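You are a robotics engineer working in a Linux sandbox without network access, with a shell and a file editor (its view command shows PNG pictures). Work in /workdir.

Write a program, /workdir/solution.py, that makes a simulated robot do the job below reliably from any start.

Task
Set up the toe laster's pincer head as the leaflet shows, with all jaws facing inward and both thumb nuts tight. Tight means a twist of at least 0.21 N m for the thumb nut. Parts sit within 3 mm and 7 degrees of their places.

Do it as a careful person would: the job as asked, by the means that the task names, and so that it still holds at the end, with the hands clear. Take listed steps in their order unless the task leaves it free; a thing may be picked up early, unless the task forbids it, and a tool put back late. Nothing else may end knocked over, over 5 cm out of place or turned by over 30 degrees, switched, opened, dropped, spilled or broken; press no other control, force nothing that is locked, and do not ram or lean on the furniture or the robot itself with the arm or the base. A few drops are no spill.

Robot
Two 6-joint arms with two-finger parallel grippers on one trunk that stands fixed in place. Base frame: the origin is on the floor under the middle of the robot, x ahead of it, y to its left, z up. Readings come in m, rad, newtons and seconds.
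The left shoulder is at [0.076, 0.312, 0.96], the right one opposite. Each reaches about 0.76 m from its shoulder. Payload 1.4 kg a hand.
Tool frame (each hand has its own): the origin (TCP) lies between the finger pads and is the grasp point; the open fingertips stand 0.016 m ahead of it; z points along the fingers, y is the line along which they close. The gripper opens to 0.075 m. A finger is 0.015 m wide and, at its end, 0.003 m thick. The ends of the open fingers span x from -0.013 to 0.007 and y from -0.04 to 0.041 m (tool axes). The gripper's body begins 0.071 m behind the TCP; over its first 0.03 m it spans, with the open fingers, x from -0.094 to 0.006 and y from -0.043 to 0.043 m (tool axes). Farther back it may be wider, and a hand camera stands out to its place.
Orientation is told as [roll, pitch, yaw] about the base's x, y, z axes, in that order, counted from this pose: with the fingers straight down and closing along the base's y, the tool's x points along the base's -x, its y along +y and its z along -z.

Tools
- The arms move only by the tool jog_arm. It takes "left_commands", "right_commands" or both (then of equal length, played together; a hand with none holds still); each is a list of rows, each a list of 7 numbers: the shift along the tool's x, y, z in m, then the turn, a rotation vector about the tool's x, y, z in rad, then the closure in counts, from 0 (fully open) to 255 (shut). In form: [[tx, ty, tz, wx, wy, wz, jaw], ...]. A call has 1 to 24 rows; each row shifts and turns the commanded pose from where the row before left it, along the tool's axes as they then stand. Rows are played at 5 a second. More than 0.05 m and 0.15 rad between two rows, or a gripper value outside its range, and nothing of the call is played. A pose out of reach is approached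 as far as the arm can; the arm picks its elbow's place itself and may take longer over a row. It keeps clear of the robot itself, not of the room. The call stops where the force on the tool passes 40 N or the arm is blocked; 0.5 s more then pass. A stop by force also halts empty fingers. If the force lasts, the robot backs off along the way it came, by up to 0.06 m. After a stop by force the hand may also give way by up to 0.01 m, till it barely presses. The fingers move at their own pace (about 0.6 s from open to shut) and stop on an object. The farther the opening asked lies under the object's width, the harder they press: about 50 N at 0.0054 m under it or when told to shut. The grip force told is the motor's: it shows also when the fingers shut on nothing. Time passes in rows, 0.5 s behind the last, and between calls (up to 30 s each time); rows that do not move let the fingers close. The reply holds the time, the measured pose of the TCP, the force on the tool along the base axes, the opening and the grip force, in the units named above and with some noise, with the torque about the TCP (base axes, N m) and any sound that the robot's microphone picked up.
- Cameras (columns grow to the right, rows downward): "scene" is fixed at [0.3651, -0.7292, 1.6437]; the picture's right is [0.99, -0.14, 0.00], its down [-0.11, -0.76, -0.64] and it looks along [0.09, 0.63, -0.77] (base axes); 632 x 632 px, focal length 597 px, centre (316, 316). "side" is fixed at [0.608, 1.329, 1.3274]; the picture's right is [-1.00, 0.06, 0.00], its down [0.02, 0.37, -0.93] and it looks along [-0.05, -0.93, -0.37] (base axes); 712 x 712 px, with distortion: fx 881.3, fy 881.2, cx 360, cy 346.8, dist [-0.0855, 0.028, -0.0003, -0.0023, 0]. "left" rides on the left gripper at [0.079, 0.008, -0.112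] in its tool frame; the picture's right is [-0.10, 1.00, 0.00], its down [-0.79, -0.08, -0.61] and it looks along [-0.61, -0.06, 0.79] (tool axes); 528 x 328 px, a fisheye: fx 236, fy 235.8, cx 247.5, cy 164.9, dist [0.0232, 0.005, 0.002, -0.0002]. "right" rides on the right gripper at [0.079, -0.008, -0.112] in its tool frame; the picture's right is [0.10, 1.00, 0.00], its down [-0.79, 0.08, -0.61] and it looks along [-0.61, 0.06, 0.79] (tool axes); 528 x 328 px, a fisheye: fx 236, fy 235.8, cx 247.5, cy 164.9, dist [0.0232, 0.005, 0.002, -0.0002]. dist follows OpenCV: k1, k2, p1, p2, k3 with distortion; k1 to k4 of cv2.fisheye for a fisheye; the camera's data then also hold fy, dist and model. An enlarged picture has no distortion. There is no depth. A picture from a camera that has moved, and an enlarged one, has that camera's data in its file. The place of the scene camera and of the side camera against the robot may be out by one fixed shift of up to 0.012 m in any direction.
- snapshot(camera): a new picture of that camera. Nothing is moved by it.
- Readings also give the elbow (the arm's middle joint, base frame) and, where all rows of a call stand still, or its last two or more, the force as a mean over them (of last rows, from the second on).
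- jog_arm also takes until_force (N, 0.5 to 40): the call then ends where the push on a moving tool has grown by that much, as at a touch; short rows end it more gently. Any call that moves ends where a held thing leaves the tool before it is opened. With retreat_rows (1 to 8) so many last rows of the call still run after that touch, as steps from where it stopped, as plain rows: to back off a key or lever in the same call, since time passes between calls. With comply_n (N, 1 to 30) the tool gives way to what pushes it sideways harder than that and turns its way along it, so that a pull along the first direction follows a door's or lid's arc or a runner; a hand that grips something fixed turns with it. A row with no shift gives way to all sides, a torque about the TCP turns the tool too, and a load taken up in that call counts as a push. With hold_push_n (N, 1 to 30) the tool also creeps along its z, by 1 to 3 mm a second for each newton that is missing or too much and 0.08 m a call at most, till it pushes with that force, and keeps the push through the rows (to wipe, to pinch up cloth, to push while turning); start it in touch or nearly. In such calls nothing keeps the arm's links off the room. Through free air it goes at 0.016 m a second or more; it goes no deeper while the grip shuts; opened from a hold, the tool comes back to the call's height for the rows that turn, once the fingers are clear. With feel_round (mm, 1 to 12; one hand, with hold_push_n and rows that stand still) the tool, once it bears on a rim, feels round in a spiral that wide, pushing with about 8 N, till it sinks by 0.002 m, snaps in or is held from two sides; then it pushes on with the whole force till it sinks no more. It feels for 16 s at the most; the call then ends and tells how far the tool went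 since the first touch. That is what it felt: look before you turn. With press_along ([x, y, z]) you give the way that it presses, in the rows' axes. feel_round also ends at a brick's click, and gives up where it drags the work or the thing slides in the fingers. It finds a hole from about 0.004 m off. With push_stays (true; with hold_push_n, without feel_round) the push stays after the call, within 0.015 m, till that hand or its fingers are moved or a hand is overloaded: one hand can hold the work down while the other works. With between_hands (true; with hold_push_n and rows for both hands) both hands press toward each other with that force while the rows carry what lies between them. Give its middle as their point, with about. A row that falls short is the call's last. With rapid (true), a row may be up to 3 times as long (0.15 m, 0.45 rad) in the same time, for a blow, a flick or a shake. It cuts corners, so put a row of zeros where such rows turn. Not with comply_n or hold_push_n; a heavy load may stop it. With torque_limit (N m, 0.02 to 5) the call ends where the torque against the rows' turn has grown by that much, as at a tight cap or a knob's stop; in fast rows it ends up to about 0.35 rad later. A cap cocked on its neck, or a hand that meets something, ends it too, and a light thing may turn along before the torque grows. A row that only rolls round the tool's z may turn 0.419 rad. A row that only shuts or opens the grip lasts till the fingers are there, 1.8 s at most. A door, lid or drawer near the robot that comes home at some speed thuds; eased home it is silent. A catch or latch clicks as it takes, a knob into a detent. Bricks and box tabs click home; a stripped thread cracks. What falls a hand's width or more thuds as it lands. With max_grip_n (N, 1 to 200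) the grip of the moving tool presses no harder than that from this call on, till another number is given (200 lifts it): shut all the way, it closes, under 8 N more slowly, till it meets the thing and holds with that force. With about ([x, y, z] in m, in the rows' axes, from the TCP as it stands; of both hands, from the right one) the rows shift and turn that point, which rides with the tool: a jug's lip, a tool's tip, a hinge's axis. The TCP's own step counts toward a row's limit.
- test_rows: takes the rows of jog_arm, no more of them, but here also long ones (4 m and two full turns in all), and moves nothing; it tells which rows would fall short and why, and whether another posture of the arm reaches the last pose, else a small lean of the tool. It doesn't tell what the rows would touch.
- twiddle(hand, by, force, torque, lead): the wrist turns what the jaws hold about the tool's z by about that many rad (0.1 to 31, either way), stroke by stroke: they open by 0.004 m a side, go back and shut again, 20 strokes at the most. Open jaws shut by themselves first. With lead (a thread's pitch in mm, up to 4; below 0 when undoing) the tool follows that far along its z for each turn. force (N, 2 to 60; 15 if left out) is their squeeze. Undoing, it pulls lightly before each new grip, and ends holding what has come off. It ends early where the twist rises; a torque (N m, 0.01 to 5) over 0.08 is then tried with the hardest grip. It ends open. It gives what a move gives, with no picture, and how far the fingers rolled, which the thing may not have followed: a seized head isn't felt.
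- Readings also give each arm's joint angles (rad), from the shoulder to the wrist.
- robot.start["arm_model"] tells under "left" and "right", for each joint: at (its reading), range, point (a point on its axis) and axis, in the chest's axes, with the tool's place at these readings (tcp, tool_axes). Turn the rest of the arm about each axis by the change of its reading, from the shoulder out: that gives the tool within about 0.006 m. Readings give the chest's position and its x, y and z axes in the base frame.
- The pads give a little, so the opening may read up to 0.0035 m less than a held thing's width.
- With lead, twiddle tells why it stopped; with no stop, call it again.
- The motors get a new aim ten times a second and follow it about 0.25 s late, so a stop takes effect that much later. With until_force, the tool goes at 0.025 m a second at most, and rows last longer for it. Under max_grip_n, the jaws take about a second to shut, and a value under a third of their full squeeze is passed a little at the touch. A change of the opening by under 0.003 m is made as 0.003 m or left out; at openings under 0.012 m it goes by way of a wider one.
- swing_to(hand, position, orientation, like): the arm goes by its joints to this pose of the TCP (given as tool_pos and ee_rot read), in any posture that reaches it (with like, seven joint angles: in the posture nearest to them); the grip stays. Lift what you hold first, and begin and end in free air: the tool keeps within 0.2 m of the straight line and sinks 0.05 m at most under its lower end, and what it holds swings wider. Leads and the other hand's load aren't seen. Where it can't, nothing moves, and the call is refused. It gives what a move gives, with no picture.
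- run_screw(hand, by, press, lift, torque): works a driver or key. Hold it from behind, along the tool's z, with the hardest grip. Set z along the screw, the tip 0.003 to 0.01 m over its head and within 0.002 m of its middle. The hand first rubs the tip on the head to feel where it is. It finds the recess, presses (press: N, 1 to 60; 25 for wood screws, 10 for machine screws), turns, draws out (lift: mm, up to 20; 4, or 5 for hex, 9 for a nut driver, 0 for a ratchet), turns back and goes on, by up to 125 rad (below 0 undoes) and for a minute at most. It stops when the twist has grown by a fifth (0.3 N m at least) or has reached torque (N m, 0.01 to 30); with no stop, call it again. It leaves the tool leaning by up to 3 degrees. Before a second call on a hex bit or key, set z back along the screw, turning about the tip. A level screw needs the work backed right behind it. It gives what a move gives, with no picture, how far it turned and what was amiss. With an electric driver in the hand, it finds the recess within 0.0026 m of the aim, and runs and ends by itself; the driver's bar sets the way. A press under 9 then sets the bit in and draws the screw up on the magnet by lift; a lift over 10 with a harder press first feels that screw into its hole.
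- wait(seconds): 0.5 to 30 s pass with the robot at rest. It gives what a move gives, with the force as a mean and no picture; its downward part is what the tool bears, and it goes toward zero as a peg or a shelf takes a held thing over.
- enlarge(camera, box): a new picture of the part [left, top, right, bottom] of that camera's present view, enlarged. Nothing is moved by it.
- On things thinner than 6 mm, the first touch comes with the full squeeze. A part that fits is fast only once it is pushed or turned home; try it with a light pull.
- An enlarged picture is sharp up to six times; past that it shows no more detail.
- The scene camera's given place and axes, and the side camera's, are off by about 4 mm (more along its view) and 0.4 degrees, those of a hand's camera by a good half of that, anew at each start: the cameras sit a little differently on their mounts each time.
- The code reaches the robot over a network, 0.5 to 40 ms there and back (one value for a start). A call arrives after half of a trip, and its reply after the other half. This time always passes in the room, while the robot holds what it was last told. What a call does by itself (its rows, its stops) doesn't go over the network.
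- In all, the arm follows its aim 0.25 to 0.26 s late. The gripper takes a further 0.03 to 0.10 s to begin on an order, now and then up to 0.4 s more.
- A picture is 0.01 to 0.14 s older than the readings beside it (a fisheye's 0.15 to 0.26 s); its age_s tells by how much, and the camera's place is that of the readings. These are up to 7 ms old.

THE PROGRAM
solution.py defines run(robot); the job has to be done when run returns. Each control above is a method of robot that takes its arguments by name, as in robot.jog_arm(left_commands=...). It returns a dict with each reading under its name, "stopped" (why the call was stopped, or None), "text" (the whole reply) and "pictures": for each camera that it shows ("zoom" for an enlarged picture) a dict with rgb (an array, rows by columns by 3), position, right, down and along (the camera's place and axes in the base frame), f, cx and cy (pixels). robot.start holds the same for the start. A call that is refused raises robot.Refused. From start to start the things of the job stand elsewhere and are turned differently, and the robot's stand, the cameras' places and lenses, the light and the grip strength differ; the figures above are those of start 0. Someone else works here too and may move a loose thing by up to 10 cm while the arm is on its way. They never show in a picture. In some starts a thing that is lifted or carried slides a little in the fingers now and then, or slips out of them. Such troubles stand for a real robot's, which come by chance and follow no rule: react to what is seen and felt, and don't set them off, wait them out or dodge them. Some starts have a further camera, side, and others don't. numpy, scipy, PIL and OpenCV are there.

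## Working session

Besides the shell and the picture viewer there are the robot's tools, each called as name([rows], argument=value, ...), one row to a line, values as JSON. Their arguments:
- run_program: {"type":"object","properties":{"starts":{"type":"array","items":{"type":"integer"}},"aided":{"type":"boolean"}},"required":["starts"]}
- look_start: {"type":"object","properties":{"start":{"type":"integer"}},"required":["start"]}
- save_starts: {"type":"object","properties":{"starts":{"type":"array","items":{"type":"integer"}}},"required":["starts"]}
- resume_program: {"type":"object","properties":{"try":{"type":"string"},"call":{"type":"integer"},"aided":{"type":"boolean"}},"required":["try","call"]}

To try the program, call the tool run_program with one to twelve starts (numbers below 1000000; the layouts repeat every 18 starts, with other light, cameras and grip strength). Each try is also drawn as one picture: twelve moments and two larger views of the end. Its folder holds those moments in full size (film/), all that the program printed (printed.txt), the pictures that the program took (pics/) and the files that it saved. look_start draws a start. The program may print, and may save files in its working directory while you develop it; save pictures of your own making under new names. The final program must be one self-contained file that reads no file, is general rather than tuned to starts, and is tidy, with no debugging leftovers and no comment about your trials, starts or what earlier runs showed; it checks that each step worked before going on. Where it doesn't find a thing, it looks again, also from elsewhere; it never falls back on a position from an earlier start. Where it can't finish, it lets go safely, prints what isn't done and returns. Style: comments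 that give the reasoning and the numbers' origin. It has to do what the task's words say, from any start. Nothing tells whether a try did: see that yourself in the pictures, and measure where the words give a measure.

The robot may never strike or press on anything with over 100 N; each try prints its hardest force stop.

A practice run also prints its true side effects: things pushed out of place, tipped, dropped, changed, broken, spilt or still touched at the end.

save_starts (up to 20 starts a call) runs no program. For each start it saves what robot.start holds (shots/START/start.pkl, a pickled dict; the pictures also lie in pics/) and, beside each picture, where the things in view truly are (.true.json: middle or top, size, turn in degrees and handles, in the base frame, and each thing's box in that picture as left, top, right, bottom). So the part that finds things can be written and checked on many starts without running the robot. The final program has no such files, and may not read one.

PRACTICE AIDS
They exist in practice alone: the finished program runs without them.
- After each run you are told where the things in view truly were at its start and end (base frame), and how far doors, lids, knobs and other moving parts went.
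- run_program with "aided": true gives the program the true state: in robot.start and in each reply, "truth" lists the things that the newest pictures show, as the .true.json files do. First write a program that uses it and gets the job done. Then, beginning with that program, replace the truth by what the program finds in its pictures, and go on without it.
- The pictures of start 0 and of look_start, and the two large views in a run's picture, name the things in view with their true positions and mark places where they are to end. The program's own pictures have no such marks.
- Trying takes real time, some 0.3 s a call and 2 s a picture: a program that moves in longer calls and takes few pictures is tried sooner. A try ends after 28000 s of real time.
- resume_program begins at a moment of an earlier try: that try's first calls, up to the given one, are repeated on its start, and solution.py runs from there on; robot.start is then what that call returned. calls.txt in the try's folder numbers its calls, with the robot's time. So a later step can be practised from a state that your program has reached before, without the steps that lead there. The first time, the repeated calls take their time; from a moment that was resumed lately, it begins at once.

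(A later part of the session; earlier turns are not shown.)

```bash
cd /workdir; cat src/h_job.py
```

```text
# ================================================================ the job

class Setback(Exception):
    """A step did not work out; the job looks at how things stand and plans anew."""


GRIP_FORCE = 50         # N, to carry a part
DRAG_FORCE = 2          # N, on the top of a part that weighs less than a third of that
BENCH_FRICTION = 0.5
TIGHT = 0.33            # N m over the idle reading: the 0.21 asked for, and four times the readings' noise
PITCH = 1.25 * MM       # the studs are M8


class Job:
    def __init__(self, robot):
        self.robot, self.world = robot, World(robot)
        self.arms = self.world.arms
        self.rng = np.random.default_rng(0)
        self.gauge = None
        self.freed = Counter()      # for each kind: how often it was tried to free one ahead of its turn
        self.homes = {arm: self.home_for(arm) for arm in self.arms}

    # ---- getting about

    def home_for(self, arm):
        """The posture to wait in: swung outward, to where it hides least of the bench from the scene camera."""
        bench = np.mgrid[0.2:0.75:0.03, -0.6:0.6:0.03, BENCH:1].reshape(3, -1).T
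        eye = self.world.cameras[0].pose[:3, 3]
        return min((tucked(swing) for swing in (-1.15, -1.5, -1.85, -2.2, -0.8)),
                   key=lambda joints: hidden(bench, eye, arm.body(joints)).sum() // 8)

    def relief(self, but=None, wary=False):
        return Relief(self.world.solids(but), UNKNOWN if wary else BENCH)

    def travel(self, arm, joints, relief):
        path = None if joints is None else route(arm, joints, relief)
        if path is None:
            raise Setback(f'no way for the {arm.side} arm')
        if not arm.follow(path, 0.04):
            raise Setback(f'the {arm.side} arm was held up')

    def rise(self, arm, relief):
        """Up to where the fingers have room to open all the way."""
        ways = ways_out(arm, arm.joints, relief, OPEN, must=True)
        if ways and len(ways[0][1]) > 1 and not arm.follow(ways[0][1], 0.03):
            raise Setback(f'the {arm.side} arm was held up')

    def park(self, but=None, wary=False):
        for arm in self.arms:
            if arm is not but and abs(arm.joints - self.homes[arm]).max() > 0.15:
                self.travel(arm, self.homes[arm], self.relief(wary=wary))

    def viewpoints(self, arm, target, near, far, relief):
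        """Postures, clear of everything, in which the hand camera has the target in its middle."""
        n = 800
        R = (Rotation.from_rotvec(self.rng.normal(0, 0.45, (n, 3)) * [1, 1, 0])
             * Rotation.from_rotvec(np.outer(self.rng.uniform(-np.pi, np.pi, n), EZ))).as_matrix() @ DOWN
        T = np.tile(np.eye(4), (n, 1, 1))
        T[:, :3, :3] = R
        # Aimed a little above the picture's middle, where the fingers are not in the way.
        ahead = apply(arm.mount, np.outer(self.rng.uniform(near, far, n), unit(np.array([0, -0.25, 1]))))
        T[:, :3, 3] = target - (R @ ahead[..., None])[..., 0]
        joints = arm.joints_for(T)
        joints = joints[(arm.slack(joints) > 0.15) & (R[:, 2, 2] < -0.4)]
        return joints[free(arm, joints, relief, (30, 30))]

    def go_and_look(self, target, radius, near, far):
        """A hand camera's picture of that place, steeply from above; each call finds another viewpoint."""
        relief, plain = self.relief(wary=True), self.relief()
        for arm in sorted(self.arms, key=lambda arm: norm(target - shoulder(arm.side))):
            joints = self.viewpoints(arm, target, near, far, relief)
            eyes = (arm.tool_at(joints) @ arm.mount)[:, :3, 3]
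            costs = 2 * plain.hides(target, eyes) - unit(eyes - target)[:, 2] + self.rng.uniform(0, 0.3, len(eyes))
            if len(joints):
                self.park(but=arm, wary=True)
                self.travel(arm, joints[costs.argmin()], relief)
                return arm.look(target, radius)
        return None

    # ---- taking stock

    def cameras_in_turn(self):
        """For the head and the leaflet, which are large: the fixed cameras, first as things are and then
        with the arms out of their way, and at last the hand cameras, turned to the bench's middle."""
        yield from self.world.cameras
        self.park(wary=True)
        yield from self.world.cameras
        for arm in self.arms:
            self.park(but=arm, wary=True)
            self.travel(arm, tucked(0.5), self.relief(wary=True))
            yield arm

    def find_fixtures(self):
        world, best = self.world, Fit(np.eye(4))
        for camera in self.cameras_in_turn():
            best = max(best, world.find_head(camera), key=lambda fit: fit.match)
            if best.match > 0.65:
                break
        if best.match < 0.4:
            raise Setback('the pincer head is nowhere to be seen')
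        world.head = Thing(HEAD, frame(rot_z(heading(best.pose)), (*best.pose[:2, 3], BENCH)))
        # Till it is seen, the leaflet is taken to stand as near as it could: against the head's back.
        world.leaflet = Thing(LEAFLET, world.head.pose @ level(140, 0, 0))
        world.things = [world.head, world.leaflet]
        for camera in self.cameras_in_turn():
            if world.sight_leaflet(camera):
                break

    def gauge_arm(self, arm):
        """Looks at the head from postures as unlike each other as can be; tells how many bore fruit."""
        world, relief = self.world, self.relief(wary=True)
        self.park(but=arm, wary=True)
        choice = self.viewpoints(arm, world.head.middle, 0.22, 0.4, relief)
        tour = [choice[norm(choice - choice.mean(0)).argmin()]] if len(choice) else []
        while 0 < len(tour) < 9:
            tour.append(choice[norm(choice[:, None] - np.array(tour)).min(1).argmax()])
        seen = 0
        while tour:
            joints = tour.pop(norm(np.array(tour) - arm.joints).argmin() if seen else 0)
            try:
                self.travel(arm, joints, relief)
            except Setback:
                continue
            view = arm.look(world.head.middle, 0.19)
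            # The readings may be 6 degrees out: some 50 mm at this distance.
            fit = view and world.sight_head(view, *((60, 8) if seen == 0 else (30, 4) if seen < 3 else (12, 1.5)))
            if fit and fit.match > 0.4:
                seen += 1
                self.gauge.add(arm, view, fit)
                world.head.pose = self.gauge.head
                view.pose = arm.tool @ arm.camera_on_tool()
                world.learn_bench_colour(view)
        return seen

    def survey(self):
        world = self.world
        self.find_fixtures()
        self.gauge = Gauge(self.arms, world.head.pose, HEAD.solid.middle)
        for arm in self.arms:
            seen = self.gauge_arm(arm)
            if seen < 6 and seen + self.gauge_arm(arm) < 4:
                raise Setback(f'the {arm.side} arm could not be gauged')
        self.park(wary=True)
        for camera in world.cameras:
            world.anchor(camera)
        any(world.sight_leaflet(camera) for camera in world.cameras)
        self.search()

    def search(self):
        """Looks for all that is missing: with the scene camera, and then close up from place to place."""
        world = self.world
        from_afar = int(bool(world.leads))
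        for look in range(15):
            if not world.missing():
                break
            try:
                # Where a thing was lost is looked at first: only a hand camera can tell how it has fallen.
                if look == from_afar:
                    self.park(wary=True)
                    view = world.cameras[0].whole()
                else:
                    view = self.go_and_look(world.likeliest_place(), 0.2, 0.22, 0.32)
            except Setback:
                continue
            if view:
                world.scan(view)
        world.leads = []

    def recheck(self):
        """Forgets the loose things that are plainly no longer where they were."""
        world = self.world
        self.park(wary=True)
        for thing in [t for t in world.things if t.kind not in (HEAD, LEAFLET) and not t.seat]:
            fit = world.sight(world.cameras[0], thing)
            if fit.score < SURE and world.in_plain_view(world.cameras[0], thing):
                world.forget(thing)

    # ---- choosing

    def outlook(self, thing, cleared):
        """The relief when the thing's turn has come; cleared: without the parts that will have left the bench."""
        world = self.world
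        earlier = world.seats[:[seat.kind for seat in world.seats].index(thing.kind)]
        gone = [seat.kind for seat in earlier if cleared]
        return Relief([(seat.kind.solid, world.head.pose @ seat.pose) for seat in earlier if not seat.thing]
                      + [(t.kind.solid, t.pose) for t in world.things if t is not thing and (t.seat or t.kind not in gone)])

    def ways(self, things, seat):
        """The first move of the best way to bring one of the things to the seat, or None. A thing of
        another kind is only taken to where it can wait for its own."""
        world, later = self.world, None
        if things[0].kind is not seat.kind:
            later = self.outlook(things[0], False)
            seat = max((seat for seat in world.seats if seat.kind is things[0].kind),
                       key=lambda seat: seat.pose[2, 2] * things[0].pose[2, 2] - norm((world.head.pose @ seat.pose - things[0].pose)[:3, 3]))
        goal, reliefs = seat.goal(world.head.pose), {thing: self.relief(thing) for thing in things}
        moves = [] if later else [plan(self.arms, thing, goal, reliefs[thing]) for thing in things]
        # A stop can't win against a direct move that costs less than the stop and two fair grips.
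        if min([move.cost for move in moves if move], default=np.inf) > STOP_COST + 1.5:
            moves += [plan(self.arms, thing, goal, relief, stops_for(thing, later or relief, world.ground(), goal), later)
                      for thing, relief in reliefs.items()]
        return min(filter(None, moves), key=lambda move: move.cost, default=None)

    def foresee(self, seat):
        """A move that frees a part which the filled head would shut in, or which is hard to get at anyway."""
        for thing in self.world.things:
            if thing.kind.grips and not thing.seat and self.freed[thing.kind] < 8:
                relief = self.relief(thing)
                now, then = (pick_cost(self.arms, thing.kind, thing.pose, r) for r in (relief, self.outlook(thing, True)))
                if then > AWKWARD:
                    self.freed[thing.kind] += thing.kind is not seat.kind
                    move = plan_push(self.arms, thing, relief, self.relief(), min(now, 9)) if now > AWKWARD else None
                    move = move or (self.ways([thing], seat) if now < then - 1 else None)
                    if move:
                        return move
        return None

    def choose(self, seat):
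        goal = self.world.head.pose @ seat.pose
        things = [t for t in self.world.things if t.kind is seat.kind and not t.seat]
        # A plate that lies the wrong way up for this side is the other side's.
        things = [t for t in things if seat.kind is not PLATE or t.pose[2, 2] * goal[2, 2] > 0] or things
        if not things:
            raise Setback(f'no {seat.kind.name} is to be seen')
        move = self.foresee(seat) or self.ways(things, seat) or plan_push(self.arms, things[0], self.relief(things[0]), self.relief(), 9)
        if move is None:
            self.world.forget(things[0])    # a closer look may show that it lies otherwise
            raise Setback(f'no grip takes the {seat.kind.name} to its place')
        return move

    # ---- pushing

    def push(self, move):
        arm, thing, world = move.arm, move.thing, self.world
        relief, start, way = self.relief(), move.start, unit(move.stroke)
        self.park(but=arm)
        self.rise(arm, relief)
        arm.open_to(move.opening, max_grip_n=10)
        self.travel(arm, arm.solve(backed(start, APPROACH), 0), relief)
        fit = world.sight(arm, thing)
        if fit.score > FOUND:
            start = shifted(start, gap(fit.pose, thing.pose, thing.kind.solid.middle)[:3])
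        if arm.line(shifted(start, 2 * MM * EZ)):
            arm.settle(start, TIP, within=1.2, care=(1, 1, 1), tries=6)
            if move.opening:
                arm.sink(shifted(start, -10 * MM * EZ), TIP)
                start, press, away = arm.tool, DRAG_FORCE, EZ
            else:
                start, press, away = shifted(start, PUSH_GAP * way), 0, -way
                arm.line(start)
            # Unbraced, the soft wrist would give way and ride up over the thing.
            arm.thrust = BENCH_FRICTION * (thing.kind.weight + press) * way - press * EZ
            arm.line(shifted(start, move.stroke), pace=0.006)
            arm.bear(np.zeros(3))
            arm.line(shifted(arm.tool, 0.01 * away))
        arm.line(backed(arm.tool, APPROACH))
        # Where it has really got to has to be seen anew.
        thing.pose = move.end
        world.forget(thing)
        self.search()

    # ---- picking

    def pick(self, move):
        arm, thing, world = move.arm, move.thing, self.world
        kind, relief = thing.kind, self.relief()
        thing.pose = move.start
        self.park(but=arm)
        self.rise(arm, relief)
        arm.open_to(move.width + TO_PICK)
        self.travel(arm, arm.solve(backed(thing.pose @ move.grip, APPROACH), 0), relief)
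        fit = world.sight(arm, thing, all_turns=True)
        if fit.score < SURE:
            world.forget(thing)
            raise Setback(f'the {kind.name} is not where it was')
        moved, thing.pose = gap(fit.pose, thing.pose, kind.solid.middle), fit.pose
        if norm(moved[:3]) > 12 * MM or norm(moved[3:]) > 12 * DEG:
            raise Setback(f'the {kind.name} lies otherwise than was thought')
        tool = thing.pose @ move.grip
        if norm(moved[:3]) > 2 * MM or norm(moved[3:]) > 2 * DEG:
            arm.line(backed(tool, APPROACH - 0.008), rest=0)
        there = arm.line(shifted(tool, 2 * MM * EZ))
        if there:
            arm.settle(tool, (0, 0, 0.01), within=1.2, care=(1, 1, 1), tries=8)
            there = norm(gap(tool, arm.tool)[:3]) < 5 * MM
        if there:
            arm.open_to(0, max_grip_n=GRIP_FORCE)
        # The pads give, so that the opening reads some 1.5 mm less than the part.
        if not there or abs(arm.width + 1.5 * MM - move.width) > 4 * MM:
            arm.open_to(max(arm.width, move.width) + TO_PICK)
            arm.line(backed(arm.tool, APPROACH))
            raise Setback(f'the fingers missed the {kind.name}')
        # Shutting squares the part up between the pads.
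        grip, pinch = inv(arm.tool) @ thing.pose, apply(move.grip, (0, 0, 0.008))
        square = Rotation.from_matrix(swing_onto(grip[:3, :3] @ move.grip[:3, 1], EY)).as_rotvec()
        arm.grip = nudged(grip, np.r_[0, -apply(grip, pinch)[1], 0, square], apply(grip, pinch))
        arm.load, arm.held_width = thing, move.width
        if not arm.line(shifted(arm.tool, LIFT * EZ)):
            raise Setback(f'the {kind.name} did not come up')

    def sight_load(self, arm):
        """How the load sits in the fingers. Between the pads it can only slide and swing."""
        if not arm.still_holds():
            raise Setback(f'the {arm.load.kind.name} has slipped out')
        thing, tool, world = arm.load, arm.tool, self.world
        kind, T = thing.kind, tool @ arm.grip
        middle = apply(T, kind.solid.middle)
        view = arm.look(middle, kind.solid.radius + 0.015)
        if view is None:
            return
        prior = leeway([2.5, 0.7, 2.5], [1, 4, 1], tool[:3, :3], tool[:3, 3] - middle)
        screens = world.screens(view, thing)
        fit = world.judge(view, kind, refine([view], kind.solid, T, prior, screens, 3), screens)
        if fit.score < 0.55:
            slides = [nudged(arm.grip, np.array([x * MM, 0, z * MM, 0, swing * DEG, 0]), 0.008 * EZ)
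                      for x in (-5, 0, 5) for z in (-5, 0, 5, 10) for swing in range(-36, 37, 6)]
            slid = world.spot(view, kind, list(tool @ np.array(slides)), 1.5, thing, prior)
            fit = slid if slid.score > 1.15 * fit.score else fit
        if fit.score > 0.15:
            arm.grip = inv(tool) @ fit.pose

    # ---- placing

    def let_go(self, arm, pose, spare):
        thing, tool = arm.load, arm.tool
        arm.bear(np.zeros(3))
        arm.open_to(arm.held_width + spare)
        thing.pose = pose
        if not arm.line(backed(tool, APPROACH)):
            arm.line(shifted(tool, LIFT * EZ))

    def put_down(self, move):
        arm = move.arm
        self.travel(arm, arm.solve(shifted(move.end, LIFT * EZ) @ inv(arm.grip), 0), self.relief())
        self.sight_load(arm)
        tool = move.end @ inv(arm.grip)
        if not arm.line(shifted(tool, 4 * MM * EZ)):
            raise Setback(f'the {move.thing.kind.name} could not be put down')
        arm.settle(shifted(tool, 3 * MM * EZ), arm.grip[:3, 3], within=1.5, tries=3)
        arm.line(shifted(arm.tool, (tool[2, 3] - arm.tool[2, 3] - 1 * MM) * EZ))
        self.let_go(arm, shifted(move.end, (arm.tool @ arm.grip - move.end)[:3, 3] * [1, 1, 0]), TO_PICK)

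    def shed(self, arm):
        """Gets a part out of the hand that is too askew to be stood anywhere."""
        thing, relief = arm.load, self.relief()
        tool = plan_shed(arm, relief, self.world.ground())
        if tool is None:
            raise Setback(f'there is no room to put the {thing.kind.name} down')
        self.travel(arm, arm.solve(shifted(tool, LIFT * EZ), 0), relief)
        arm.line(tool)
        self.let_go(arm, arm.tool @ arm.grip, TO_PICK)
        self.world.forget(thing)

    def head_nearby(self, arm):
        """The head's pose as this hand has it here, which takes out what the gauge left over."""
        view = arm.look(apply(arm.tool, (0.01, 0, 0.05)), 0.13)
        fit = self.world.sight_head(view, 1.5, 0.3)
        return fit.pose if fit.match > 0.3 else self.world.head.pose

    def insert(self, move, seat):
        """Brings the part over its seat by eye and lowers it; where it stands on the rim instead of going
        in, lifts it and tries again, farther and farther round the place that it seemed to be."""
        arm, world = move.arm, self.world
        place, head = inv(world.head.pose) @ shifted(move.end, -seat.stands * EZ), world.head.pose

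        def tool_for(height, aside=np.zeros(6)):
            return nudged(shifted(head @ place, height * EZ), aside) @ inv(arm.grip)

        def miss():
            return gap(arm.tool @ arm.grip, head @ place)

        self.travel(arm, arm.solve(tool_for(seat.depth + 12 * MM), 0), self.relief())
        for trial in range(10):
            # A sunflower's pattern covers the ground evenly; the chamfers forgive about 1.5 mm.
            r = np.sqrt(max(trial - 1, 0))
            aside = r * np.array([np.cos(2.4 * trial) * MM, np.sin(2.4 * trial) * MM, 0, 0, 0, (-1) ** trial * 0.7 * DEG])
            for height, within in ((4 * MM, 1.2), (2 * MM, 0.7)):
                self.sight_load(arm)
                head = self.head_nearby(arm)
                goal = tool_for(seat.depth + height, aside)
                if trial and not self.relief().clear(arm_points(arm, arm.joints_for(goal)[None], arm.width), (0, -1.5))[0]:
                    raise Setback(f'the {seat.kind.name} has slid too far in the fingers')
                if norm(gap(goal, arm.tool)[:3]) > 5 * MM and not arm.line(goal):
                    raise Setback(f'the {seat.kind.name} did not get over its place')
                arm.settle(goal, arm.grip[:3, 3], within)
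            arm.sink(tool_for(seat.entered - 3 * MM, aside), arm.grip[:3, 3])
            self.sight_load(arm)
            head = self.head_nearby(arm)
            if miss()[2] < seat.entered and norm(miss()[:2]) < 2.5 * MM and norm(miss()[3:]) < 8 * DEG:
                break
            arm.line(shifted(arm.tool, (seat.depth + 6 * MM - miss()[2]) * EZ))
        else:
            raise Setback(f'the {seat.kind.name} does not go into its place')
        if seat.kind is NUT:
            self.start_thread(arm, head @ place)
        else:
            arm.line(shifted(arm.tool, -(miss()[2] + 0.5 * MM) * EZ), pace=0.008)
        self.let_go(arm, move.end, TO_LET_GO)
        self.inspect(move.thing, seat, arm)

    def inspect(self, thing, seat, arm=None):
        """Is the part in its seat? Where the first look leaves a doubt, looks again from elsewhere."""
        world, kind = self.world, thing.kind
        radius, place, fit = max(kind.solid.radius + 0.02, 0.09), world.head.pose @ seat.pose, Fit(thing.pose)
        for look in range(3):
            view = arm.look(thing.middle, radius) if arm and not look else self.go_and_look(thing.middle, radius, 0.16, 0.26)
            if view is None:
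                continue
            head = world.sight_head(view, 1.5, 0.3)
            if head.match > 0.3:
                view.pose = world.head.pose @ inv(head.pose) @ view.pose
            # Once on its peg or in its socket, it can only be too high or, a pincer, face the wrong way.
            screens = world.screens(view, thing)
            fit = max((world.judge(view, kind, refine([view], kind.solid, shifted(place @ level(0, 0, 0, turn), height * MM * EZ),
                                                      leeway([0.3, 0.3, 4], 1), screens), screens)
                       for turn in (0, 180)[:1 + (kind in PINCERS)] for height in (0, 3, 6, 10, 14)), key=lambda fit: fit.match)
            thing.pose = fit.pose if fit.match > 0.5 else thing.pose
            if fit.match > 0.5 and fit.points > 40 and seat.holds(inv(world.head.pose) @ fit.pose):
                thing.seat, seat.thing = seat, thing
                return
        thing.seat = seat.thing = None
        seat.tight = False
        if fit.match < 0.5:
            world.forget(thing)
        raise Setback(f'the {kind.name} does not sit in its place')

    # ---- the thumb nuts

    def start_thread(self, arm, nut):
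        """Up to half a turn in the grip that brought the nut, so that it is on the thread when let go."""
        path = arm.joints_for(np.array([nudged(arm.tool, np.array([0, 0, -MM, 0, 0, -a * DEG]), nut[:3, 3]) for a in range(0, 181, 10)]))
        path = path[:np.argmin(np.r_[arm.slack(path) > 0.1, False])]
        points = [arm_points(arm, arm.joints_for(backed(arm.tool_at(path), by)), arm.width + TO_LET_GO) for by in (-MM, APPROACH)]
        fine = np.isfinite(points[1]).all((1, 2)) & self.relief().clear(np.nan_to_num(np.concatenate(points, 1)), Relief.TIGHT)
        path = path[:np.argmin(np.r_[fine, False])]
        if len(path) > 1:
            arm.follow(path, 0.02, torque_limit=0.2)

    def tighten(self, seat):
        """Runs the nut down stroke by stroke in a light grip, which slips before the thread could strip."""
        world, thing, width = self.world, seat.thing, NUT.grips.widths[0]
        arm, stroke = plan_stroke(self.arms, world.head.pose @ seat.pose, self.relief(thing))
        if arm is None:
            raise Setback('no hand can turn the thumb nut')
        height = max((inv(world.head.pose @ seat.pose) @ thing.pose)[2, 3], 0)
        self.park(but=arm)
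        self.rise(arm, self.relief())
        arm.open_to(width + TO_PICK)
        self.travel(arm, arm.solve(backed(shifted(world.head.pose @ seat.pose, height * EZ) @ stroke[0], APPROACH), 0), self.relief())
        nut = self.head_nearby(arm) @ seat.pose
        sweep = (len(stroke) - 1) / len(NUT.alike)
        if not arm.line(shifted(nut, height * EZ) @ stroke[0]):
            raise Setback('the fingers did not get to the thumb nut')
        # A turn and a half more than the height calls for leaves room for strokes that fall short.
        for _ in range(int((height / PITCH + 1.5) / sweep) + 4):
            path = arm.joints_for(shifted(nut, height * EZ) @ stroke)
            arm.settle(arm.tool_at(path[0]), (0, 0, 0.008), within=1.2, tries=3)
            arm.open_to(0, max_grip_n=30)
            if abs(arm.width + 1.5 * MM - width) > 4 * MM:      # the nut is not between the fingers
                arm.open_to(width + TO_PICK)
                break
            ran_free = arm.follow(path, 0.031, rest=0, torque_limit=0.15)
            height = max(height - PITCH * sweep * ran_free, 0)
            self.turn_back(arm, path)
            if (not ran_free or height == 0) and self.prove_tight(arm, nut @ stroke[0], nut[:3, 3], height):
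                seat.tight = True
                break
        arm.line(backed(arm.tool, APPROACH))
        self.inspect(thing, seat, arm)
        if not seat.tight:
            raise Setback('the thumb nut has not come tight')

    @staticmethod
    def turn_back(arm, path):
        arm.open_to(NUT.grips.widths[0] + TO_PICK)
        if not arm.follow(path[norm(path - arm.joints).argmin()::-1], 0.031, rest=0):
            raise Setback(f'the {arm.side} arm was held up')

    def prove_tight(self, arm, tool, axis, height):
        """Turns on by 2 degrees at a time, and reads the twist against that of the same turn with open
        fingers, which is the joints' friction. Lets go at once where it is enough."""
        path = arm.joints_for(np.array([nudged(tool, np.array([0, 0, height, 0, 0, -a * DEG]), axis) for a in range(0, 45, 2)]))

        def twist(k):
            arm.play([arm.aim + path[k] - path[k - 1]], rest=0)
            return (arm.reply[arm.side + '_torque'] + np.cross(arm.tool[:3, 3] - axis, arm.reply[arm.side + '_force']))[2]
        idle = np.mean([twist(k) for k in range(1, 5)][1:])
        arm.open_to(0, max_grip_n=45)
        for k in range(5, len(path)):
            if twist(k) - idle > TIGHT:
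                arm.open_to(NUT.grips.widths[0] + TO_PICK)
                return True
        self.turn_back(arm, path)
        return False

    # ---- the whole

    def advance(self, seat):
        """One move toward having the seat done."""
        if seat.thing:
            return self.tighten(seat)
        arm = next((arm for arm in self.arms if arm.load), None)
        if arm is None:
            move = self.choose(seat)
            arm = move.arm
            if isinstance(move, Push):
                arm.trying = move.start
                return self.push(move)
            arm.trying = move.start @ move.grip
            self.pick(move)
        self.sight_load(arm)
        move = self.ways([arm.load], seat)
        if move is None:
            self.shed(arm)
            raise Setback(f'the {seat.kind.name} was held in a way that leads nowhere')
        arm.trying = move.end @ move.grip
        if move.last:
            self.insert(move, seat)
        else:
            self.put_down(move)

    def recover(self):
        world = self.world
        for arm in self.arms:
            if arm.trying is not None:
                arm.failures.append(arm.trying)
            arm.trying = None
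            if arm.load:
                arm.rest()
                arm.load.pose = arm.tool @ arm.grip
                if not arm.still_holds():
                    world.forget(arm.load)
                    arm.load = None
        if not any(arm.load for arm in self.arms):
            self.recheck()
            self.search()

    def attempt(self, step, *arguments):
        """Tells whether the step went through."""
        try:
            step(*arguments)
            return True
        except (Setback, self.robot.Refused) as setback:
            print(f'Setback: {setback}.')
            return False

    def fill(self, seat):
        setbacks = 0
        for _ in range(40):
            if not self.attempt(self.advance, seat):
                setbacks += 1
                self.attempt(self.recover)
            for arm in self.arms:
                arm.trying = None
            if seat.done or setbacks == 15:
                break
        return seat.done

    def run(self):
        # The leaflet's order is binding, so the work ends at the first step that can't be done.
        if self.attempt(self.survey) or self.attempt(self.survey):
            all(self.fill(seat) for seat in self.world.seats)
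        for arm in self.arms:
            if arm.load:
                self.attempt(self.shed, arm)
        self.attempt(self.park)
        undone = [seat.kind.name for seat in self.world.seats if not seat.done]
        print('Not done: ' + ', '.join(undone) + '.' if undone else 'The head is set up and both thumb nuts are tight.')


def run(robot):
    Job(robot).run()
```

```bash
cd /workdir; cat src/d_arm.py
```

```text
# ================================================================ the arms
# Link lengths and joint ranges are those of robot.start["arm_model"]. The left arm's first and last
# two joints count the other way round.

MIRROR = {'left': -1, 'right': 1}
LOW = np.array([-2.583, -1.536, 0.035, -1.536, 0.035, -2.059])
HIGH = np.array([3.019, 2.059, 3.054, 1.536, 3.107, 2.059])
DOWN = np.diag([-1.0, 1, -1])       # the tool's axes at roll, pitch and yaw zero
FLANGE = frame(DOWN, (-0.044, 0, -0.1663))
AXES = [2, 1, 1, 1, 0, 2]
LINKS = np.array([[0, 0, 0], [0.02, 0, 0], [0, 0, 0.264], [0.245, 0, 0.06], [0, 0, -0.074], [0, 0, 0]])
ZERO = np.array([0, 0, 1, 1, 1, 0]) * np.pi / 2
# Rough masses (kg) and their places on the links: they only shape the sag, whose size is measured.
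MASSES = [(0, (0, 0, 0)), (1.0, (0, 0, 0.15)), (0.8, (0.12, 0, 0.05)), (0.45, (0.04, 0, -0.06)),
          (0.35, (0, 0, -0.03)), (0.6, (0, 0, -0.075))]
STRETCH = np.array([0, -0.5, 1, -0.5, 0, 0])    # the joints' shares in drawing the wrist toward the shoulder
STIFFNESS = np.array([80, 80, 80, 10, 10, 10])  # N m per rad: from how far a load draws the motors off their aims
OPEN = 0.075
TIP = 0.016 * EZ


def senses(side):
    return np.array([MIRROR[side], 1, 1, 1, -MIRROR[side], -MIRROR[side]])


def shoulder(side):
    return np.array([0.06, -0.3 * MIRROR[side], 0.96])


def links(side, q):
    """The frames of the six links, for one set of joint angles or a stack of them."""
    angle = (np.asarray(q) - ZERO) * senses(side)
    T, frames = frame(None, shoulder(side)), []
    for j, axis in enumerate(AXES):
        a, b = (axis + 1) % 3, (axis + 2) % 3
        step = np.tile(frame(None, LINKS[j]), angle.shape[:-1] + (1, 1))
        step[..., a, a] = step[..., b, b] = np.cos(angle[..., j])
        step[..., b, a] = np.sin(angle[..., j])
        step[..., a, b] = -step[..., b, a]
        T = T @ step
        frames.append(T)
    return frames


def tool_at(side, q):
    return links(side, q)[5] @ FLANGE


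def joints_for(side, T):
    """The joint angles for a tool pose or a stack of them, elbow up; NaN where it is out of reach."""
    R = T[..., :3, :3]
    wrist = T[..., :3, 3] - R @ np.array([0.044, 0, 0.1663]) - shoulder(side)
    swing = np.arctan2(wrist[..., 1], wrist[..., 0])
    c, s = np.cos(swing)[..., None], np.sin(swing)[..., None]
    M = R @ DOWN
    row0, row1 = c * M[..., 0, :] + s * M[..., 1, :], c * M[..., 1, :] - s * M[..., 0, :]
    pitch, lean = np.arctan2(row0[..., 2], M[..., 2, 2]), -np.arcsin(row1[..., 2].clip(-1, 1))
    out = norm(wrist[..., :2]) - 0.02 + 0.074 * np.sin(pitch)
    up = wrist[..., 2] + 0.074 * np.cos(pitch)
    upper, fore, crank = 0.264, np.hypot(0.245, 0.06), np.arctan2(0.06, 0.245)
    cos = (out ** 2 + up ** 2 - upper ** 2 - fore ** 2) / (2 * upper * fore)
    bend = np.arccos(np.where(np.abs(cos) <= 1, cos, np.nan))
    lift = np.arctan2(out, up) - np.arctan2(fore * np.sin(bend), upper + fore * np.cos(bend))
    angle = np.stack([swing, lift, bend + crank - np.pi / 2, pitch - lift - bend - crank + np.pi / 2, lean,
                      np.arctan2(row1[..., 0], row1[..., 1])], -1)
    return angle * senses(side) + ZERO


def joint_axes(side, frames):
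    return [sense * T[..., :3, axis] for sense, T, axis in zip(senses(side), frames, AXES)]


def jacobian(side, q, point):
    frames = links(side, q)
    p = apply(frames[5] @ FLANGE, point)
    return np.array([np.r_[np.cross(a, p - T[:3, 3]), a] for a, T in zip(joint_axes(side, frames), frames)]).T


def gravity_torques(side, q):
    frames = links(side, q)
    moment, mass, torques = 0, 0, []
    for T, axis, (m, at) in list(zip(frames, joint_axes(side, frames), MASSES))[::-1]:
        moment, mass = moment + m * (T @ np.r_[at, 1])[..., :3], mass + m
        arm = moment - mass * T[..., :3, 3]
        torques.append(9.81 * (arm[..., 0] * axis[..., 1] - arm[..., 1] * axis[..., 0]))
    return np.stack(torques[::-1], -1)


class Arm:
    """One arm. Callers speak of where the tool truly is; this class knows how far the readings are out.

    errors, six of each: the joints' offsets, their sag per N m, their gear play, the nudge of the camera
    on its mount, and that of the whole arm on the trunk. USUAL and SPREAD say what to expect of them."""

    USUAL = np.r_[np.zeros(6), 0, 0.05, 0.15, 0.2, 0.2, 0, 0.13, 0.02, 0, 0.02, 0.04, 0.03, np.zeros(10), -0.6, 0] * DEG
    SPREAD = np.r_[np.full(6, 3 * DEG), np.array([1, 5, 10, 20, 40, 1, 4, 3, 1, 3, 4, 4]) / 100 * DEG,
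                   np.full(3, 2.5 * MM), np.full(3, 0.3 * DEG), np.full(3, 15 * MM), np.array([0.5, 0.6, 0.01]) * DEG]

    def __init__(self, robot, side):
        self.robot, self.side = robot, side
        self.errors = self.USUAL.copy()
        self.drift = np.zeros(6)        # the way each joint last went, -1 to 1: the side its play lies on
        self.q = None
        self.note(robot.start)
        self.aim = self.q.copy()        # the joint angles of the commanded pose
        self.doubt = np.inf             # how many calls have added to the commanded pose since it was set
        self.jaw = 0
        self.load = self.grip = self.held_width = None      # the thing in the hand, its pose in the tool frame
        self.thrust = np.zeros(3)                           # the force that the empty fingertips are to exert
        self.trying, self.failures = None, []               # tool poses: the one now tried, and those that failed
        self.bench_colour, self.bench_samples = None, []
        # How far friction leaves each joint behind its aim, going down and going up; learnt on the way.
        self.lag = np.array([[4, 17, 5, 8, 9, 7], [4, 11, 5, 8, 9, 7]]) * 0.001
        self.lens = robot.start['pictures'][side]
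        self.mount = inv(tool_at(side, self.q)) @ told_pose(self.lens)

    # ---- where it is

    def note(self, reply):
        q = np.delete(np.array(reply[self.side + '_joint angles'], float), 2)    # the third reading is a dummy
        if self.q is not None:
            self.drift = np.clip(self.drift + (q - self.q) / 0.0025, -1, 1)
        self.q, self.reply = q, reply
        self.width = reply[self.side + '_gripper_width']
        return reply

    def bent(self, q, drift):
        """What has to be added to the readings q to get the true joint angles."""
        e = self.errors
        return e[:6] + e[6:12] * gravity_torques(self.side, q) - e[12:18] * drift

    @property
    def joints(self):
        return self.q + self.bent(self.q, self.drift)

    @property
    def base(self):
        return nudged(np.eye(4), self.errors[24:], shoulder(self.side))

    def links(self, joints):
        base = self.base
        return [base @ T for T in links(self.side, joints)]

    def tool_at(self, joints):
        return self.base @ tool_at(self.side, joints)

    def joints_for(self, T):
        return joints_for(self.side, inv(self.base) @ T)

    @property
    def tool(self):
        return self.tool_at(self.joints)

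    def camera_on_tool(self):
        return nudged(self.mount, self.errors[18:24])

    def slack(self, joints):
        """How far (rad) a posture is from the nearest joint stop or from a straight elbow; < 0 if beyond."""
        q = joints - self.errors[:6]
        room = np.minimum(np.minimum(q - LOW, HIGH - q).min(-1), np.minimum(q, joints)[..., 2] - 0.42)
        return np.nan_to_num(room, nan=-1)

    def solve(self, T, slack=0.03):
        joints = self.joints_for(T)
        return joints if np.all(self.slack(joints) > slack) else None

    # ---- looking

    def look(self, point, radius):
        """An enlarged picture of what lies within `radius` of the point, or None if that is out of view."""
        camera, lens = self.tool @ self.camera_on_tool(), self.lens
        c = apply(inv(camera), point)
        if c[2] < 0.3 * norm(c):
            return None
        off_axis = np.arccos(c[2] / norm(c))
        u, v = [lens['cx'], lens['cy']] + lens['f'] * off_axis * (1 + lens['dist'][0] * off_axis ** 2) * unit(c[:2])
        box = box_around(u, v, lens['f'] * np.arctan(radius / norm(c)), lens)
        if box is None:
            return None
        view = View(self.robot.enlarge(camera=self.side, box=box)['pictures']['zoom'], camera)
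        view.camera = self
        return view

    def whole(self):
        return self.look(apply(self.tool @ self.mount, 0.3 * EZ), 0.45)

    def hand(self, T):
        """The hand as (solid, pose) pairs."""
        return [(FINGERS[s], shifted(T, s * self.width / 2 * T[:3, 1])) for s in (1, -1)] + [(PALM, T)]

    def body(self, joints):
        frames, T = self.links(joints), self.tool_at(joints)
        return self.hand(T) + [(HAND_CAMERA, T), (WRIST, frames[4]), (FOREARM, frames[2]), (UPPER_ARM, frames[1])]

    def still_holds(self):
        return self.width > 0.5 * self.held_width

    # ---- moving

    def send(self, rows, **options):
        """False if the call was stopped. A row that the robot shortens, to keep clear of itself, stops
        nothing, but leaves the commanded pose short as well."""
        for k in range(0, len(rows), 24):
            reply = self.note(self.robot.jog_arm(**{self.side + '_commands': rows[k:k + 24]}, **options))
            self.doubt += 1
            if reply['stopped'] or 'out of reach' in reply['text']:
                self.aim, self.doubt = self.q.copy(), np.inf
                return False
        return True

    def play(self, aims, rest=1, **options):
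        """Commands these joint angles one a row, and then `rest` rows for the arm to come to rest."""
        rows, T = [], tool_at(self.side, self.aim)
        for aim in np.clip(aims, LOW + 0.003, HIGH - 0.003):
            whole = gap(tool_at(self.side, aim), T)
            # A row may be 0.05 m and 0.15 rad long.
            n = int(max(norm(whole[:3]) / 0.045, norm(whole[3:]) / 0.135)) + 1
            for following in tool_at(self.side, np.linspace(self.aim, aim, n + 1)[1:]):
                rows.append([*map(float, gap(inv(T) @ following, np.eye(4))), self.jaw])
                T = following
            self.aim = aim
        return self.send(rows + [[0] * 6 + [self.jaw]] * rest, **options)

    def set_aim(self, aim):
        """Commands joint angles close to the present ones outright. Rows only add to the commanded pose,
        which strays by some tenths of a mm with each call and is changed by a stop; a swing sets it anew.
        Near a joint's stop the robot might pick another posture for a swing, so there it has to be a row."""
        T = tool_at(self.side, aim)
        turn = Rotation.from_matrix(T[:3, :3] @ DOWN).as_euler('xyz')
        try:
            if min((aim - LOW).min(), (HIGH - aim).min()) > 0.02:
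                stopped = self.note(self.robot.swing_to(hand=self.side, position=T[:3, 3].tolist(), orientation=turn.tolist(),
                                                        like=np.insert(aim, 2, 0).tolist()))['stopped']
                self.aim, self.doubt = (self.q.copy(), np.inf) if stopped else (aim, 0)
                return not stopped
        except self.robot.Refused:
            pass
        return self.play([aim], rest=0)

    def follow(self, path, pace=0.03, rest=1, **options):
        """Goes through these true postures at up to `pace` m a row, easing in and out. Each joint's aim
        runs ahead by its lag, so that friction does not bend the path."""
        if self.doubt > 5:
            self.set_aim(self.aim)
        path = np.vstack([self.joints, path])
        path = np.vstack([path[:1]] + [np.linspace(a, b, 6)[1:] for a, b in zip(path, path[1:])])
        tips = tool_at(self.side, path)[:, :3, 3]
        rows = np.r_[0, np.cumsum(np.maximum(norm(np.diff(tips, axis=0)) / pace, norm(np.diff(path, axis=0)) / (4.5 * pace)))]
        n = int(rows[-1] + min(rows[-1], 2)) + 1
        speed = np.minimum(np.minimum(np.arange(n) + 1, n - np.arange(n)), 3)
        at = np.r_[0, np.cumsum(speed)] / speed.sum() * rows[-1]
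        path = np.stack([np.interp(at, rows, column) for column in path.T], -1)
        aims, lead, drift = [], self.lead(), self.drift
        for before, joints in zip(path, path[1:]):
            step = joints - before
            lead, drift = np.clip(lead + 8 * step, -self.lag[0], self.lag[1]), np.clip(drift + step / 0.0015, -1, 1)
            aims.append(joints - self.bent(joints - self.errors[:6], drift) + self.brace(joints) + lead)
        start = self.q
        done = self.play(aims, rest, **options)
        way = np.sign(path[-1] - path[max(-4, -len(path))])
        self.learn_lag(way * (way * (self.q - start) > 0.02) * done)
        return done

    def brace(self, joints):
        """How far the motors have to aim ahead to bear a load or to push; they know only the arm's own weight."""
        kind = self.load and self.load.kind
        point, force = (apply(self.grip, kind.centre), kind.weight * EZ) if kind else (TIP, self.thrust)
        return force @ jacobian(self.side, joints, point)[:3] / STIFFNESS

    def bear(self, thrust):
        """Stays where it is, but leaves its load's weight to what is below, and exerts this force instead."""
        unbraced = self.aim - self.brace(self.joints)
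        self.load, self.thrust = None, thrust
        return self.set_aim(unbraced + self.brace(self.joints))

    def lead(self):
        """How far friction has the motors' aims ahead of the joints. The robot meets a pose only to some 0.6 mm, anew
        for each command; the straighter the elbow, the more that is in angle. An elbow that is farther
        from its aim than friction explains is mostly that, and not to be made up for."""
        lead, scatter = self.aim - self.q - self.brace(self.joints), 0.6 * MM / (0.13 * np.sin(max(self.q[2] - 0.24, 0.1)))
        beyond = lead[2] - np.clip(lead[2], -self.lag[0, 2], self.lag[1, 2])
        return lead - STRETCH * beyond * scatter ** 2 / (scatter ** 2 + 0.004 ** 2)

    def learn_lag(self, way):
        lead = self.lead()
        for j in np.flatnonzero(way):
            behind = way[j] * lead[j]
            if -0.01 < behind < 0.03:
                k = int(way[j] > 0)
                self.lag[k, j] = max(0.001, 0.75 * self.lag[k, j] + 0.25 * behind)

    def line(self, goal, pace=0.012, **options):
        """Goes straight to the pose; False if that is out of reach or the arm was stopped."""
        T = self.tool
        whole = gap(goal, T)
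        n = int(max(norm(whole[:3]) / 0.008, norm(whole[3:]) / 0.05)) + 1
        path = self.solve(np.array([nudged(T, whole * (k + 1) / n) for k in range(n)]), -0.01)
        return path is not None and self.follow(path, pace, **options)

    def inch(self, miss, point, care=(1, 1, 1)):
        """One small step to take out the miss (a nudge at that point of the tool). Each joint that has to
        break loose lands some 2 mrad off, so only those that do more good than that are moved.
        care: the weight of a mm along x, y and z; a degree counts as a mm and a half."""
        W = np.r_[np.divide(care, MM), np.full(3, 1.5 / DEG)]
        J, miss = W[:, None] * jacobian(self.side, self.joints, point), W * miss
        best = (np.inf, None)
        for choice in range(1, 64):
            free = (choice >> np.arange(6)) % 2 == 1
            step = np.zeros(6)
            step[free] = np.linalg.solve(J[:, free].T @ J[:, free] + np.eye(free.sum()) / 0.05 ** 2, J[:, free].T @ miss)
            cost = norm(J @ step - miss) ** 2 + (J[:, free] ** 2).sum() * 0.0015 ** 2
            if cost < best[0]:
                best = (cost, step)
        step, way = best[1], np.sign(best[1])
        lead, lag = self.lead(), np.where(way > 0, self.lag[1], self.lag[0])
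        play = self.errors[12:18] * (way - self.drift) * (way != 0)
        lead = np.where(way != 0, way * np.maximum(0.8 * lag, way * lead), np.clip(lead, -0.3 * self.lag[0], 0.3 * self.lag[1]))
        return self.set_aim(self.q + step + play + lead + self.brace(self.joints))

    def settle(self, goal, point=(0, 0, 0), within=0.7, care=(1, 1, 0.4), tries=8):
        """Inches on till that point of the tool is within so many mm of where the goal has it."""
        for _ in range(tries):
            miss = gap(goal, self.tool, point)
            if norm(miss[:3] * care) < within * MM and norm(miss[3:]) < max(within, 0.7) * DEG:
                return True
            if not self.inch(miss, point, care):
                break
        return False

    def sink(self, goal, point, step=3 * MM):
        """Inches straight down till that point of the tool is at the goal; gives how far short it stuck."""
        stalls = 0
        while True:
            miss = gap(goal, self.tool, point)
            left, miss[2] = -miss[2], max(miss[2], -step)
            if left < 1 * MM or stalls == 3 or not self.inch(miss, point):
                return max(left, 0)
            stalls = stalls + 1 if left + gap(goal, self.tool, point)[2] < -0.25 * miss[2] else 0

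    def rest(self):
        self.note(self.robot.wait(seconds=0.5))

    def open_to(self, width, **options):
        self.jaw = int(np.clip(round(255 * (1 - width / OPEN)), 0, 255))
        return self.send([[0] * 6 + [self.jaw]] * 2, **options)


class Gauge:
    """Works out the head's place and both arms' errors from what the hand cameras have seen: the head,
    which stays where it is, and loose things, of which it is known that they rest on the level bench."""

    def __init__(self, arms, head, middle):
        self.arms, self.head, self.middle = arms, head, middle
        self.guess = np.r_[head[:2, 3], heading(head)]
        self.sightings = []

    def add(self, arm, view, fit, loose=None):
        """loose: the middle of that thing and its pose set down flat, if it is not the head."""
        # The fit's own scatter, plus what the error model and the shapes leave over.
        rest = leeway(0.6, 0.1) if loose is None else leeway([30, 30, 1.5], [0.5, 0.5, 30])
        weight = np.linalg.inv(np.linalg.inv(fit.weight + leeway(50, 20)) + np.linalg.inv(rest))
        self.sightings.append((arm, arm.q, arm.drift, inv(view.pose) @ fit.pose, weight, loose))
        for _ in range(4 if len(self.sightings) < 20 else 1):
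            self.improve()

    def improve(self):
        """One Gauss-Newton step on the head's x, y and heading and on the arms' errors."""
        def turning(lever):
            return np.block([[np.eye(3), np.cross(lever, np.eye(3))], [np.zeros((3, 3)), np.eye(3)]])

        x = np.concatenate([self.head[:2, 3], [heading(self.head)]] + [arm.errors for arm in self.arms])
        # The fixed camera that first showed the head may be 12 mm and 0.4 degrees out.
        weights = np.r_[8 * MM, 8 * MM, 0.5 * DEG, Arm.SPREAD, Arm.SPREAD] ** -2
        H, b = np.diag(weights), weights * (np.r_[self.guess, Arm.USUAL, Arm.USUAL] - x)
        for arm, q, drift, seen, weight, loose in self.sightings:
            middle, place = loose or (self.middle, self.head)
            joints = q + arm.bent(q, drift)
            tool, camera = arm.tool_at(joints), arm.camera_on_tool()
            point = apply(camera @ seen, middle)
            by_joint, J = jacobian(arm.side, joints, point), np.zeros((6, len(x)))
            first = 3 + len(arm.errors) * self.arms.index(arm)
            J[:, first:first + len(arm.errors)] = np.c_[
                by_joint, by_joint * gravity_torques(arm.side, q), -by_joint * drift,
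                np.kron(np.eye(2), tool[:3, :3]) @ turning(point - camera[:3, 3]), turning(apply(tool, point) - shoulder(arm.side))]
            if loose is None:
                J[[0, 1, 5], [0, 1, 2]] = -1
            miss = gap(place, tool @ camera @ seen, middle)
            weight = weight / np.sqrt(1 + miss @ weight @ miss / 20)    # a wild sighting counts for less
            H += J.T @ weight @ J
            b += J.T @ weight @ miss
        x += np.linalg.solve(H, b)
        self.head = frame(rot_z(x[2]), (x[0], x[1], BENCH))
        for arm, errors in zip(self.arms, x[3:].reshape(2, -1)):
            arm.errors = errors
```

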